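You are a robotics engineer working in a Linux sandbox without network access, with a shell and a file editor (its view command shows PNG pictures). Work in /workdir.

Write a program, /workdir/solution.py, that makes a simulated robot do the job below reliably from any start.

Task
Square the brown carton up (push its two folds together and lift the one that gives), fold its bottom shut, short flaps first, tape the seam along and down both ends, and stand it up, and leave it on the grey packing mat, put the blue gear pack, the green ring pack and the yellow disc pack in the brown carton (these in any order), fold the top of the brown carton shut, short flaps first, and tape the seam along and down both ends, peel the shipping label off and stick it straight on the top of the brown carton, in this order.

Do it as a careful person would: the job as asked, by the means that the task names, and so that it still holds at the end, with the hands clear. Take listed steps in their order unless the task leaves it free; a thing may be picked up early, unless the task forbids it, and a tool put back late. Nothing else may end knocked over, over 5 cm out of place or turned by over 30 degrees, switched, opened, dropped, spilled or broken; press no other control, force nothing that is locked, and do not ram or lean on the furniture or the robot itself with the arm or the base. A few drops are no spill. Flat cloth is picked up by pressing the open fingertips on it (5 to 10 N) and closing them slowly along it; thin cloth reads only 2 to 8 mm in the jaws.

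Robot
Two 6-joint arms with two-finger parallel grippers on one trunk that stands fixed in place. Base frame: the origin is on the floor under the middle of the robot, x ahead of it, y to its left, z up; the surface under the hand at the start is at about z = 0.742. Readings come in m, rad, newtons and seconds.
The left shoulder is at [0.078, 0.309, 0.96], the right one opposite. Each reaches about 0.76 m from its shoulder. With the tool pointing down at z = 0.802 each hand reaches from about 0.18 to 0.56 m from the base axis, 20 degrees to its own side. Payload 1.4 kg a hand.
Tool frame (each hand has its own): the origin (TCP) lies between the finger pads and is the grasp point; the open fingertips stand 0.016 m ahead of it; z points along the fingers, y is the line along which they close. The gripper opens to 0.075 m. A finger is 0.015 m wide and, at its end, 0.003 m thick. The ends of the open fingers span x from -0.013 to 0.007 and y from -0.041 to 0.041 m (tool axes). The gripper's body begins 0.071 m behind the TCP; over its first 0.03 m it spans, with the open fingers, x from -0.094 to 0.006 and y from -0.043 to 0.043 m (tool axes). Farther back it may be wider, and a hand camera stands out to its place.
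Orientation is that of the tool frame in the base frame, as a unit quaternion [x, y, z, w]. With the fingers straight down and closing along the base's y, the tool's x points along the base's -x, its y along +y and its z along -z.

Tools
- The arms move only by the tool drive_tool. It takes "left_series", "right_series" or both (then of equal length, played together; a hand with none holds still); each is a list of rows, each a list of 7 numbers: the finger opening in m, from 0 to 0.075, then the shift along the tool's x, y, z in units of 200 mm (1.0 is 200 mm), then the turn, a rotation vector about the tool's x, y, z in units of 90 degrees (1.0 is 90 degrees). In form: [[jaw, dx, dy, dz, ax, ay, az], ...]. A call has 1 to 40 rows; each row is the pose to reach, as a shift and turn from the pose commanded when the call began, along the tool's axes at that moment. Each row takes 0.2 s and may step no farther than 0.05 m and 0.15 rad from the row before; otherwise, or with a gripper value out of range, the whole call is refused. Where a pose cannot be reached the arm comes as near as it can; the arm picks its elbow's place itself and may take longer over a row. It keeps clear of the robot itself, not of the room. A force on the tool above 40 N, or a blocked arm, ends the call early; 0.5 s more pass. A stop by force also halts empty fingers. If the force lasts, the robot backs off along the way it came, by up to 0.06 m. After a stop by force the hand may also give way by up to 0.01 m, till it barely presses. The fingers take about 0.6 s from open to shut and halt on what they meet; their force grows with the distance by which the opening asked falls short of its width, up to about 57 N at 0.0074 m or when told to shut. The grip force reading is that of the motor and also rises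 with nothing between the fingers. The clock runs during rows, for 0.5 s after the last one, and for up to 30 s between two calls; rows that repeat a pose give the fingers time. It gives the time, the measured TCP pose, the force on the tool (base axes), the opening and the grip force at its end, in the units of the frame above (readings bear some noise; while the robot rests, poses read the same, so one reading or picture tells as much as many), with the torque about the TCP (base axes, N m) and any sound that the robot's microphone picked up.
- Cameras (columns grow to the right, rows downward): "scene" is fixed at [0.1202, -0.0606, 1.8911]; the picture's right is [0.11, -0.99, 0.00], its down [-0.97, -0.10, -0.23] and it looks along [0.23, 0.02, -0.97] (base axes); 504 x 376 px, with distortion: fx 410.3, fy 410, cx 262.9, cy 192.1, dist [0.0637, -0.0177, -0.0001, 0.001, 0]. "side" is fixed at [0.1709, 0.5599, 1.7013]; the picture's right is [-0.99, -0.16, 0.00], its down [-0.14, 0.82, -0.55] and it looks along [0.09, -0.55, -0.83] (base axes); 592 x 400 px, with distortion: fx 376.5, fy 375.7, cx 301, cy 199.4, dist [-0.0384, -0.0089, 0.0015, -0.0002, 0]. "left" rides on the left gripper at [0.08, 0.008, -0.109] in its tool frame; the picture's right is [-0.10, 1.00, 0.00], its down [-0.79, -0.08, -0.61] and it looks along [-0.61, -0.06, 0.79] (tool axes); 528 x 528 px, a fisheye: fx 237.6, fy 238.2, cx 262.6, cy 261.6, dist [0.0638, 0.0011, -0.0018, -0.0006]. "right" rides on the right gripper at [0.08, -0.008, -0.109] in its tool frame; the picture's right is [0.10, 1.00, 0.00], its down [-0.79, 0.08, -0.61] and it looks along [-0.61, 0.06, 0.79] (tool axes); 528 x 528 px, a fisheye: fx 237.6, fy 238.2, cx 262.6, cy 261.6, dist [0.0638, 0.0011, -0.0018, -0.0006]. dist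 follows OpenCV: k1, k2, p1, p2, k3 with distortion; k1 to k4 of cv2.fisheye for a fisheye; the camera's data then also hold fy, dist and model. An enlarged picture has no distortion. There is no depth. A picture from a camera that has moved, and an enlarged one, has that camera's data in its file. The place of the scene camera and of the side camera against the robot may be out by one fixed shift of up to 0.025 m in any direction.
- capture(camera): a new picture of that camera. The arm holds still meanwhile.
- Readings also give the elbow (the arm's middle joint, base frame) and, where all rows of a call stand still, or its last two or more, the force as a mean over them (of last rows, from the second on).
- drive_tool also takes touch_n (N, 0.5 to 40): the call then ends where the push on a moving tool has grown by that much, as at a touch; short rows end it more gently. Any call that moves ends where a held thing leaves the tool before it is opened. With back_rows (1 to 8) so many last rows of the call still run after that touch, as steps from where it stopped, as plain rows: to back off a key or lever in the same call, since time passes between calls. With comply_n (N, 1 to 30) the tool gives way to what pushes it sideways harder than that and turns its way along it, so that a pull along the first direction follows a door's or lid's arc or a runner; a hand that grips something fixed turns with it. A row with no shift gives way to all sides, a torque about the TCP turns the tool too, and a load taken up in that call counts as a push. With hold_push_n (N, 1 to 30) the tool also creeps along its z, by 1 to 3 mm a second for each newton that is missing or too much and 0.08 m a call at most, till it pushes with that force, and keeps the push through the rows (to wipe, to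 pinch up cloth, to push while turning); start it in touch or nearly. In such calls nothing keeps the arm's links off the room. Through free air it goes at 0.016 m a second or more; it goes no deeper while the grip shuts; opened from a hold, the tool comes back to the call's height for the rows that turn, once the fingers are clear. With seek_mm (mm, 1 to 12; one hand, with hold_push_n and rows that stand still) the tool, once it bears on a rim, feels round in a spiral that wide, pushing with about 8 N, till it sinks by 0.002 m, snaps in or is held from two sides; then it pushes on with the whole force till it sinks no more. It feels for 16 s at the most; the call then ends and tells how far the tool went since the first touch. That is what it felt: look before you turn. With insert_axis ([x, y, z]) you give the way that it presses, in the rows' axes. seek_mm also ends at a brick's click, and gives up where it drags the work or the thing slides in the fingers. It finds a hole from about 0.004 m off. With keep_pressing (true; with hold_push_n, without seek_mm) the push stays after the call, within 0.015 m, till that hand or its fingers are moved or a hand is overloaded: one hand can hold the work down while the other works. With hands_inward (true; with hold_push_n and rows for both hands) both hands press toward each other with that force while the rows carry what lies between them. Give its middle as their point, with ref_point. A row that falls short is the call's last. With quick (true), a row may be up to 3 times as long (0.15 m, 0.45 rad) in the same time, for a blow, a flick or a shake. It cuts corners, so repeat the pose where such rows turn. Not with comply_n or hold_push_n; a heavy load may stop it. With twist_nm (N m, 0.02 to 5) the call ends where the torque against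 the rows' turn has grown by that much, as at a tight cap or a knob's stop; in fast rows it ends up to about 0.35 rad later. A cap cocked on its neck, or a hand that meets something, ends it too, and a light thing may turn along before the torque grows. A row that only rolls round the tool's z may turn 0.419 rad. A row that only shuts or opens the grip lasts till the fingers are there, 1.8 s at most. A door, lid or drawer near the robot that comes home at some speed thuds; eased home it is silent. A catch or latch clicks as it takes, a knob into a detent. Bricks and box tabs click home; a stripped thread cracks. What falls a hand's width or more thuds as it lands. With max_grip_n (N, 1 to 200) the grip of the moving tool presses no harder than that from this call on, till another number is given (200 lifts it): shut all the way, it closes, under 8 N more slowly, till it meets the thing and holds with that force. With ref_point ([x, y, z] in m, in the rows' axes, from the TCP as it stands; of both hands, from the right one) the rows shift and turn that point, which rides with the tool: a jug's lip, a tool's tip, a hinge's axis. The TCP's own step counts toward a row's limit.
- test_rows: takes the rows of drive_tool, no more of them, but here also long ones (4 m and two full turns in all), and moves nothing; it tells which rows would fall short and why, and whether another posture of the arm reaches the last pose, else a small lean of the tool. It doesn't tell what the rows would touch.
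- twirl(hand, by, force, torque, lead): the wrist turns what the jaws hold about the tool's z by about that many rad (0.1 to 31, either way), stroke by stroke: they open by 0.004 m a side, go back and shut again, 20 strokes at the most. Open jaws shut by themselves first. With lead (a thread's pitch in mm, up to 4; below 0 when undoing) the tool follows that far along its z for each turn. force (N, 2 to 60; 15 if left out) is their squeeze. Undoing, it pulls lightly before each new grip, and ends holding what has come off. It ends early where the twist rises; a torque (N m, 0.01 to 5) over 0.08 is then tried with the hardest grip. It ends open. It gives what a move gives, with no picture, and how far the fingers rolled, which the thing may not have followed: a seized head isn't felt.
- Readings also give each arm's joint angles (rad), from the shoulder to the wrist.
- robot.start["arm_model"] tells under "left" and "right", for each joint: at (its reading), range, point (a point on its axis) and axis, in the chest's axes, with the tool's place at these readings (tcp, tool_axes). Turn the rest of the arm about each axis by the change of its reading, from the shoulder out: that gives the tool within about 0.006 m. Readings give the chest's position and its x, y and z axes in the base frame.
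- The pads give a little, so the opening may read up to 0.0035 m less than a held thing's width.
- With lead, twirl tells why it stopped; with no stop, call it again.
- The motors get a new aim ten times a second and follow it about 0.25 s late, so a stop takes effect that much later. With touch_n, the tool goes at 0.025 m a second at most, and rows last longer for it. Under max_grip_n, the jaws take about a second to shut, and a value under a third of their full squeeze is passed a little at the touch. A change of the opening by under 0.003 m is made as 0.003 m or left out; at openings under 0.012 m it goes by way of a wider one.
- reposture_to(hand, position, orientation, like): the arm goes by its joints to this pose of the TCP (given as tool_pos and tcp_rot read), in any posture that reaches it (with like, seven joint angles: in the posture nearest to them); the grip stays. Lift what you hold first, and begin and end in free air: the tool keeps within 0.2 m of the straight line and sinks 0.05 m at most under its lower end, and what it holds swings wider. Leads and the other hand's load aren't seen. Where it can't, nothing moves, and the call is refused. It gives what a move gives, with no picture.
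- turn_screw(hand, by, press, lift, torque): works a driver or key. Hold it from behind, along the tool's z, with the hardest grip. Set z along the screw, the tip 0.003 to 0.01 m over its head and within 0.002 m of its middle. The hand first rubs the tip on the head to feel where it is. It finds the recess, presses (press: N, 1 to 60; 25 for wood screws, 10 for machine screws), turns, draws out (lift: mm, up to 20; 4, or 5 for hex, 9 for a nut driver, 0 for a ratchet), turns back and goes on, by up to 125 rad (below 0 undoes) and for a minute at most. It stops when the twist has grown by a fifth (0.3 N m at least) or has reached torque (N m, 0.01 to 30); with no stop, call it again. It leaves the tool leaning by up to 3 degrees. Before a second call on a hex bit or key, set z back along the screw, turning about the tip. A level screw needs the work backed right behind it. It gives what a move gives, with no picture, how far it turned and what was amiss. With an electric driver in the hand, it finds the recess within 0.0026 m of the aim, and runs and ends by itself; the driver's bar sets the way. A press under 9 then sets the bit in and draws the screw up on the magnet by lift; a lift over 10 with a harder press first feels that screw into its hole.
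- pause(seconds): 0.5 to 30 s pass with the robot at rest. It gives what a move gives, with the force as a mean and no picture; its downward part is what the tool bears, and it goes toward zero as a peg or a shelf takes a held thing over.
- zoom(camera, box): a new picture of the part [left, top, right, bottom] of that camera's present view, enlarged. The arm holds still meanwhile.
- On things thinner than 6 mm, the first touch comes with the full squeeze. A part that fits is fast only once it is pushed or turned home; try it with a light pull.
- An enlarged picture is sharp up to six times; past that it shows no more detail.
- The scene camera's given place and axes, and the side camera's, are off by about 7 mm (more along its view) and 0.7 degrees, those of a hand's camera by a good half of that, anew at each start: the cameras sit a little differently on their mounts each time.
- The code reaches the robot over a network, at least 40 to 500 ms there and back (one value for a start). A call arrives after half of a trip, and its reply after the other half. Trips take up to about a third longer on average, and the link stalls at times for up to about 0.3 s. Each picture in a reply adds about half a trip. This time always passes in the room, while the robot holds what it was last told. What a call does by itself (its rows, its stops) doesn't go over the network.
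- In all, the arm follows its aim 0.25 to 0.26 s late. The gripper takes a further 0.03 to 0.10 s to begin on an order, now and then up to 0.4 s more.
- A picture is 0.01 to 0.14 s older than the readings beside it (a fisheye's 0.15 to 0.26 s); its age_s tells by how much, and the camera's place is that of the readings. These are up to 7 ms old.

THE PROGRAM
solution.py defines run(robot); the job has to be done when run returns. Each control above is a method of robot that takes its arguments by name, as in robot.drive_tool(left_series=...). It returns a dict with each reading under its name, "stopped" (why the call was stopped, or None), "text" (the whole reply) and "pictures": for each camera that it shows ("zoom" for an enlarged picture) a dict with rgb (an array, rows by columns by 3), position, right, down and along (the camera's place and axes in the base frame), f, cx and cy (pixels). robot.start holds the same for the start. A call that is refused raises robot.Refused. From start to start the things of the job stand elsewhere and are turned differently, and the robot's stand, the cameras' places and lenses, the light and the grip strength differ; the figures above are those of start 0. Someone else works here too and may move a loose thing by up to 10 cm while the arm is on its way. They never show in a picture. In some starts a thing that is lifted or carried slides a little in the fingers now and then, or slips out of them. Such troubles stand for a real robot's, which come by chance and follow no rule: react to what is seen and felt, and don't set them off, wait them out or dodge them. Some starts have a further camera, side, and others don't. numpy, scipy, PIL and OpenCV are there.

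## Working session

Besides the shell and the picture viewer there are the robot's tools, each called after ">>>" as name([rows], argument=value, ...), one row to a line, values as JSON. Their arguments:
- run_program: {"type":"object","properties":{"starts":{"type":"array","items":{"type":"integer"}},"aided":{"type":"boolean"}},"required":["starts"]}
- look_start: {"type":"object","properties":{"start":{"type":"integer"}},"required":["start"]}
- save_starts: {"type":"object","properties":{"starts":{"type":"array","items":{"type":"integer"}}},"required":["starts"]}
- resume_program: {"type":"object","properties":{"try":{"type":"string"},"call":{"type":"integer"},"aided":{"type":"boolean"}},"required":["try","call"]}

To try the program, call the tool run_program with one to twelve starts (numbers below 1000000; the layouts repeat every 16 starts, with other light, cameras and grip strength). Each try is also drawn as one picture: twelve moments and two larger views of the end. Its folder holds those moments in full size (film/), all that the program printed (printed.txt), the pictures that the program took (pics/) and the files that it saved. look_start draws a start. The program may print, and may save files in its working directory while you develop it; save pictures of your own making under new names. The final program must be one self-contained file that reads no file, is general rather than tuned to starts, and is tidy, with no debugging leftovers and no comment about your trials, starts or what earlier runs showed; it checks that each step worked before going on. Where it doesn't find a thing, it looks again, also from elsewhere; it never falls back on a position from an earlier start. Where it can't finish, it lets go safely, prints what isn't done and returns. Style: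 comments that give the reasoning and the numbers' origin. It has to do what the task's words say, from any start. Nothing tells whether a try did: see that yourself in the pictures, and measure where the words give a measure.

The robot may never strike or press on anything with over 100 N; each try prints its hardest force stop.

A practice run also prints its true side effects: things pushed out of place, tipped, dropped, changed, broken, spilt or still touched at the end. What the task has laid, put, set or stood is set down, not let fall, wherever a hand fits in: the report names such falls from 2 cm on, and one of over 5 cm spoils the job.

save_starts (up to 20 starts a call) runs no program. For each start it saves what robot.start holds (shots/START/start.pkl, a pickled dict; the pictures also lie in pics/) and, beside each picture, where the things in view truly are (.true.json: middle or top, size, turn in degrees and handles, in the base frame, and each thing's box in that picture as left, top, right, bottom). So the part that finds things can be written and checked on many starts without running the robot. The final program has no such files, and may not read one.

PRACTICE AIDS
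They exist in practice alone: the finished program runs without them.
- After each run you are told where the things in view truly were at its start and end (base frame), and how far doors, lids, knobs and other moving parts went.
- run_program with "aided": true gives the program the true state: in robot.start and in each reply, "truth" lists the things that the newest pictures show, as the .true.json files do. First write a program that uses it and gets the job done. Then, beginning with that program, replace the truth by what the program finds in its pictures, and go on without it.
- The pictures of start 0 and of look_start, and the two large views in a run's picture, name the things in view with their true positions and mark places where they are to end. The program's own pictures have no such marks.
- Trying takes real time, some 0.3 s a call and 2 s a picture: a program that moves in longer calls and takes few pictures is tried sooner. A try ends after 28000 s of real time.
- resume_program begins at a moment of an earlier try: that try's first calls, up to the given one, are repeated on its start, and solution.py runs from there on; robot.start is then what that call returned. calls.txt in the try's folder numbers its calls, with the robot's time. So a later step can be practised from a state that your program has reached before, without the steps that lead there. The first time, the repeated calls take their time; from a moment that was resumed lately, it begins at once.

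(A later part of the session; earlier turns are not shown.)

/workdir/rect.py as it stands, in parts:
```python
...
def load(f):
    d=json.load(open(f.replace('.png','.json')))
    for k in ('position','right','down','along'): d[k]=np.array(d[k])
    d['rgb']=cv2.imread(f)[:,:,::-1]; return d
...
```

```bash
cd /workdir; ls runs | tail -8; cat shots/2/pics/000_scene.true.json | python3 -c "
import json,sys
d=json.load(sys.stdin)
for t in (d if isinstance(d,list) else d.get('things',d)): print({k:v for k,v in t.items() if k!='box'})"
```

```text
086_start22
087_start22
088_start22
089_start22
090_start22
091_start22
092_start22
093_start22
{'name': 'brown carton', 'centre': [0.45, -0.28, 0.744], 'size': [0.22, 0.101, 0.004], 'yaw': -101.0, 'tilt': 0, 'foot_top_z': [0.742, 0.745]}
{'name': 'grey packing mat', 'top': [0.385, -0.3, 0.742], 'size': [0.42, 0.31], 'yaw': -90.0}
{'name': 'blue gear pack', 'centre': [0.442, -0.063, 0.755], 'size': [0.092, 0.048, 0.028], 'yaw': -12.0, 'tilt': 2, 'foot_top_z': [0.74, 0.77]}
{'name': 'brown carton inside', 'top': [0.406, -0.272, 0.82], 'size': [0.208, 0.138], 'yaw': -101.0}
{'name': 'green ring pack', 'centre': [0.429, 0.231, 0.755], 'size': [0.094, 0.048, 0.03], 'yaw': 88.0, 'tilt': 0, 'foot_top_z': [0.74, 0.77]}
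{'name': 'yellow disc pack', 'centre': [0.406, 0.057, 0.754], 'size': [0.05, 0.05, 0.028], 'yaw': 133.0, 'tilt': 0, 'foot_top_z': [0.74, 0.768]}
{'name': 'shipping label', 'centre': [0.552, -0.006, 0.815], 'size': [0.072, 0.046, 0.0], 'yaw': -116.0, 'tilt': 0, 'foot_top_z': [0.815, 0.816]}
{'name': 'brown carton left bottom flap', 'centre': [0.373, -0.23, 0.75], 'handles': [[0.339, -0.247, 0.751]], 'moves': 'turns', 'axis': [-0.19, -0.98, 0.03], 'pivot': [0.411, -0.237, 0.75], 'now': 0.0, 'shut_open': [90.0, 0.0]}
{'name': 'brown carton front bottom flap', 'centre': [0.363, -0.263, 0.744], 'handles': [[0.34, -0.223, 0.744]], 'moves': 'turns', 'axis': [0.19, 0.98, 0.0], 'pivot': [0.4, -0.271, 0.744], 'now': 0.0, 'shut_open': [90.0, 0.0]}
{'name': 'brown carton back bottom flap', 'centre': [0.334, -0.41, 0.753], 'handles': [[0.298, -0.44, 0.753]], 'moves': 'turns', 'axis': [-0.19, -0.98, 0.0], 'pivot': [0.372, -0.418, 0.753], 'now': 0.0, 'shut_open': [90.0, 0.0]}
{'name': 'brown carton left wall', 'centre': [0.457, -0.246, 0.75], 'moves': 'turns', 'axis': [-0.98, 0.19, 0.0], 'pivot': [0.442, -0.319, 0.751], 'now': 2.0, 'shut_open': [90.0, 0.0]}
{'name': 'brown carton right bottom flap', 'centre': [0.331, -0.446, 0.746], 'handles': [[0.307, -0.416, 0.746]], 'moves': 'turns', 'axis': [0.19, 0.98, -0.03], 'pivot': [0.369, -0.453, 0.746], 'now': -0.0, 'shut_open': [90.0, 0.0]}
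{'name': 'brown carton back wall', 'centre': [0.421, -0.427, 0.753], 'moves': 'turns', 'axis': [-0.98, 0.19, 0.0], 'pivot': [0.4, -0.535, 0.751], 'now': 178.0, 'shut_open': [90.0, 0.0]}
{'name': 'brown carton right wall', 'centre': [0.415, -0.462, 0.746], 'moves': 'turns', 'axis': [-0.98, 0.19, 0.0], 'pivot': [0.429, -0.388, 0.745], 'now': 2.0, 'shut_open': [90.0, 0.0]}
{'name': 'brown carton left top flap', 'centre': [0.54, -0.262, 0.75], 'handles': [[0.569, -0.268, 0.75]], 'moves': 'turns', 'axis': [0.19, 0.98, -0.03], 'pivot': [0.502, -0.255, 0.75], 'now': 0.0, 'shut_open': [90.0, 0.0]}
{'name': 'brown carton front top flap', 'centre': [0.537, -0.297, 0.744], 'handles': [[0.566, -0.303, 0.744]], 'moves': 'turns', 'axis': [-0.19, -0.98, 0.0], 'pivot': [0.5, -0.29, 0.744], 'now': 0.0, 'shut_open': [90.0, 0.0]}
```

```bash
cd /workdir; grep -l -i "label" exp/f*.py; for f in $(grep -l -i "label" exp/f*.py); do echo "## $f"; cat $f; done; cat runs/073*/printed.txt | tail -20; ls runs/073*/
```

```text
exp/f5.py
exp/f6.py
exp/f7.py
## exp/f5.py

def zoom(rig,arm,p,size):
    v=take_view(rig,arm); px=v.project(p); d=norm(p-place(v.frame)); h=max(v.lens['f']*size/d/2,30); px=np.clip(px,h,527-h)
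    rig.robot.zoom(camera=arm.name,box=[int(px[0]-h),int(px[1]-h),int(px[0]+h),int(px[1]+h)]); return v
def run(robot):
    global LEVEL; LEVEL=3
    rig=resume(robot,'067_start22/state_27.pkl'); carton,gun,feeder=rig.things[:3]; L,R=rig.arms
    p=vec(.707,-.406,.873)
    rig.travel(R,pose((.52,-.40,.98),attitude(0,40,0)),OPEN); zoom(rig,R,p,.32)
    F=shifted(feeder.pose@pose(LABEL_PLACE),vec(-.005,-.003,.002)); yaw=heading(F[:3,1])
    def make(az,tilt,side):
        A=attitude(yaw+az,tilt,90*np.sign(side)); G=holding(carry(F,(0,-.012,0)),A)
        return [np.stack([shifted(G,-A[:,:,2]*.04),G,shifted(G,Z*.03-F[:3,1]*.01),shifted(G,Z*.08-F[:3,1]*.03)],1)]
    way,=rig.plan(L,'pinch',make,[(-1,0,1),(45,60,70),(-1,1)],{0:{},1:{'but':[feeder]},3:{}},gap=.02)
    rig.travel(R,pose((.50,-.16,.88),attitude(75,55,0)),OPEN)
    Z0=lambda: (zoom(rig,R,carry(L.pose,TIP),.14),print(SPY[0].truth['shipping label'],L.gap,fmt(L.force,1)))
    rig.travel(L,way[0],.02); rig.settle(L,way[1],step=.01); Z0(); rig.set_jaw(L,0); Z0()
    rig.move({L:blend(way[1],way[2],.3)},step=.005); Z0()
    rig.move({L:way[2]},step=.005); Z0()
    rig.move({L:way[3]},step=.01); Z0(); zoom(rig,L,carry(L.pose,TIP),.12)
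    mark(rig,'peeled')
## exp/f6.py

def zoom(rig,arm,p,size):
    v=take_view(rig,arm); px=v.project(p); d=norm(p-place(v.frame)); h=max(v.lens['f']*size/d/2,30); px=np.clip(px,h,527-h)
    rig.robot.zoom(camera=arm.name,box=[int(px[0]-h),int(px[1]-h),int(px[0]+h),int(px[1]+h)]); return v
def run(robot):
    global LEVEL; LEVEL=3
    rig=resume(robot,'070_start22/state_52.pkl'); carton,gun,feeder=rig.things[:3]; L,R=rig.arms
    p=vec(.40,-.225,.7525); A=attitude(-82,55,-90); d=turn(Z,-82)@X
    def Z0(w):
        zoom(rig,R,p,.14); t=SPY[0].truth['shipping label']; print(w,t['centre'],t['yaw'],t['tilt'],t['foot_top_z'],L.gap,fmt(L.force,1),fmt(L.where()))
    rig.travel(R,holding(p+vec(-.01,-.06,.03),attitude(60,50,0)),OPEN)
    G=holding(p-d*.007+Z*.003,A)
    rig.travel(L,shifted(G,Z*.04)); rig.settle(L,shifted(G,Z*.012),step=.01); Z0('near')
    rig.move({L:shifted(G,Z*.004)},step=.003,rest=1); Z0('4mm')
    rig.move({L:G},{L:-Z*2},step=.003,rest=2); Z0('down'); mark(rig,'down')
    rig.move({L:shifted(G,Z*.002)},{L:0*Z},rest=1); rig.set_jaw(L,.012); Z0('open')
    for k in range(3):
        rig.shift(L,-d*.008+Z*.002,step=.003,rest=1); Z0('back')
    rig.shift(L,-d*.03+Z*.03,step=.01,rest=1); Z0('away')
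## exp/f7.py

def zoom(rig,arm,p,size):
    v=take_view(rig,arm); px=v.project(p); d=norm(p-place(v.frame)); h=max(v.lens['f']*size/d/2,30); px=np.clip(px,h,527-h)
    rig.robot.zoom(camera=arm.name,box=[int(px[0]-h),int(px[1]-h),int(px[0]+h),int(px[1]+h)]); return v
def run(robot):
    global LEVEL; LEVEL=3
    rig=resume(robot,'072_start22/state_65.pkl'); carton,gun,feeder=rig.things[:3]; L,R=rig.arms
    p=vec(.40,-.225,.7525); A=attitude(-82,55,-90); d=turn(Z,-82)@X
    def Z0(w):
        zoom(rig,R,p,.1); t=SPY[0].truth['shipping label']; print(w,t['centre'],t['yaw'],t['tilt'],t['foot_top_z'],L.gap,fmt(L.force,1),fmt(L.where()))
    G=holding(p-d*.007+Z*.003,A)
    P=holding(p+d*.014+Z*.002,attitude(60,35,0)); rig.set_jaw(R,0); rig.move({R:shifted(P,Z*.02)}); rig.move({R:P},step=.005); rig.move({R:P},{R:-8*Z},least=3,rest=1)
    rig.move({L:shifted(G,Z*.002)},{L:0*Z},rest=1); rig.set_jaw(L,.012); Z0('open')
    for k in range(6):
        rig.shift(L,-d*.012+Z*.001,step=.003,rest=1); Z0('back')
    rig.shift(L,-d*.03+Z*.03,step=.01,rest=1); Z0('away')
    rig.move({R:shifted(P,Z*.02)},{R:0*Z}); Z0('free')
open [0.401, -0.229, 0.757] -173.0 2 [0.751, 0.763] 0.0122 [0 -0 -1] [400 -221 762]
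back [0.401, -0.229, 0.753] -173.0 2 [0.751, 0.756] 0.0122 [1 -4 -2] [399 -210 762]
back [0.401, -0.229, 0.753] -173.0 2 [0.751, 0.756] 0.0122 [3 -4 -2] [396 -198 762]
back [0.401, -0.229, 0.753] -173.0 2 [0.751, 0.756] 0.0122 [2 -4 -2] [395 -186 762]
back [0.401, -0.229, 0.753] -173.0 2 [0.751, 0.756] 0.0122 [2 -4 -3] [392 -173 762]
back [0.401, -0.229, 0.753] -173.0 2 [0.751, 0.756] 0.0122 [2 -3 -2] [391 -161 762]
back [0.401, -0.229, 0.753] -173.0 2 [0.751, 0.756] 0.0122 [2 -4 -3] [389 -148 762]
away [0.401, -0.229, 0.753] -173.0 2 [0.751, 0.756] 0.0122 [0 -3 -3] [385 -118 790]
free [0.401, -0.229, 0.754] -173.0 2 [0.751, 0.756] 0.0122 [1 -2 -2] [385 -117 790]
calls.txt
film
film.png
pics
printed.txt
solution.py
```

```bash
cd /workdir; cat exp/f7.py exp/f8.py exp/f9.py | cut -c1-260; cat tmp/k2.py tmp/k3.py; cat tmp/sub.py; cat runs/090*/printed.txt | grep "==" ; cat runs/08[0-2]*/printed.txt | grep "=="
```

```text
def zoom(rig,arm,p,size):
    v=take_view(rig,arm); px=v.project(p); d=norm(p-place(v.frame)); h=max(v.lens['f']*size/d/2,30); px=np.clip(px,h,527-h)
    rig.robot.zoom(camera=arm.name,box=[int(px[0]-h),int(px[1]-h),int(px[0]+h),int(px[1]+h)]); return v
def run(robot):
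    global LEVEL; LEVEL=3
    rig=resume(robot,'072_start22/state_65.pkl'); carton,gun,feeder=rig.things[:3]; L,R=rig.arms
    p=vec(.40,-.225,.7525); A=attitude(-82,55,-90); d=turn(Z,-82)@X
    def Z0(w):
        zoom(rig,R,p,.1); t=SPY[0].truth['shipping label']; print(w,t['centre'],t['yaw'],t['tilt'],t['foot_top_z'],L.gap,fmt(L.force,1),fmt(L.where()))
    G=holding(p-d*.007+Z*.003,A)
    P=holding(p+d*.014+Z*.002,attitude(60,35,0)); rig.set_jaw(R,0); rig.move({R:shifted(P,Z*.02)}); rig.move({R:P},step=.005); rig.move({R:P},{R:-8*Z},least=3,rest=1)
    rig.move({L:shifted(G,Z*.002)},{L:0*Z},rest=1); rig.set_jaw(L,.012); Z0('open')
    for k in range(6):
        rig.shift(L,-d*.012+Z*.001,step=.003,rest=1); Z0('back')
    rig.shift(L,-d*.03+Z*.03,step=.01,rest=1); Z0('away')
    rig.move({R:shifted(P,Z*.02)},{R:0*Z}); Z0('free')

def run(robot):
    global LEVEL; LEVEL=3
    rig=resume(robot,'067_start22/state_88.pkl'); carton,gun,feeder=rig.things[:3]; L,R=rig.arms
    for f in ('left','right','front','back'):
        fold_flap(rig,carton,f,True); see_carton(rig,carton,near=[10 if n==f else 3 for n in FORM[1:]]); mark(rig,f)

def run(robot):
    global LEVEL; LEVEL=3
    rig=resume(robot,'079_start22/state_184.pkl'); carton,gun,feeder=rig.things[:3]; L,R=rig.arms
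    TRACE[:]=1,'b','t'
    for f in ('front','back'):
        fold_flap(rig,carton,f,True); see_carton(rig,carton,.02,8,scan=[f]); mark(rig,f)
exec(open('/workdir/cal/fake.py').read()); LEVEL=int(sys.argv[1])
for l in (map(int,sys.argv[2:]) if sys.argv[2:] else (0,1,3,4,5,7,10)):
  for stage in 'bt':
    t0=time.time(); FREE.clear(); rig=fake_rig(l); carton=rig.things[0]; L,R=rig.arms
    m=place(rig.mat); y=np.clip(-.12,m[1]+.06,m[1]+.09); carton.form[0]=84
    if stage=='b': carton.lay(max(.42,m[0]-.14),y,-85,True)
    else: carton.form[5:]=90; carton.lay(np.clip(.42,m[0]-.075,m[0]+.075),y,-85,True)
    r=[]
    try: [fold_flap(rig,carton,f,stage=='b') for f in ('left','right','front','back')]
    except Mishap as e: print(e)
    print(l,stage,fmt(place(carton.pose)),fmt([f for f,n in FREE],1,2))
exec(open('/workdir/cal/fake.py').read()); LEVEL=int(sys.argv[1])
for l in (map(int,sys.argv[2:]) if sys.argv[2:] else (0,1,2,3,4,5,7,8,10)):
  for stage in 'bt':
    t0=time.time(); FREE.clear(); rig=fake_rig(l); carton,gun=rig.things[:2]; L,R=rig.arms; home=gun.pose
    m=place(rig.mat); y=np.clip(-.12,m[1]+.06,m[1]+.09); carton.form[:5]=87,53,102,53,102
    if stage=='b': carton.lay(max(.42,m[0]-.14),y,-85,True)
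    else: carton.form[5:]=90; carton.lay(np.clip(.42,m[0]-.075,m[0]+.075),y,-85,True); del rig.things[3:]
    try:
        if not can_take_gun(rig,gun): move_gun(rig,gun,home,False)
        g1=gun.pose; print(can_take_gun(rig,gun),end=' ')
        pick_up(rig,R,gun,gun.pose@WORKING_GRIP,HANDLE_OPENING,HANDLE_WIDTH)
        t=Taping(rig,carton); t.run(); put_gun_down(rig,g1); move_gun(rig,gun,home,True)
    except Mishap as e: print(e)
    print(l,stage,fmt(place(carton.pose)),fmt([f for f,n in FREE],1,2),'%.0fs'%(time.time()-t0))
def sub(p,*pairs):
    p='/workdir/prog/'+[f for f in __import__('os').listdir('/workdir/prog') if f.startswith(p)][0]; s=open(p).read()
    for a,b in zip(pairs[::2],pairs[1::2]):
        assert a in s,(p,a)
        s=s.replace(a,b)
    open(p,'w').write(s)
def between(p,a,b,new):
    p='/workdir/prog/'+[f for f in __import__('os').listdir('/workdir/prog') if f.startswith(p)][0]; s=open(p).read()
    i=s.index(a); j=s.index(b,i+1) if b else len(s)
    open(p,'w').write(s[:i]+new+s[j:])
== first at call 283, t 468, real 115
== taped at call 314, t 527, real 240
== down at call 331, t 572, real 320
== front at call 208, t 342, real 46
== back at call 232, t 378, real 102
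== front at call 217, t 352, real 60
== back at call 249, t 394, real 124
== gun at call 260, t 417, real 31
```

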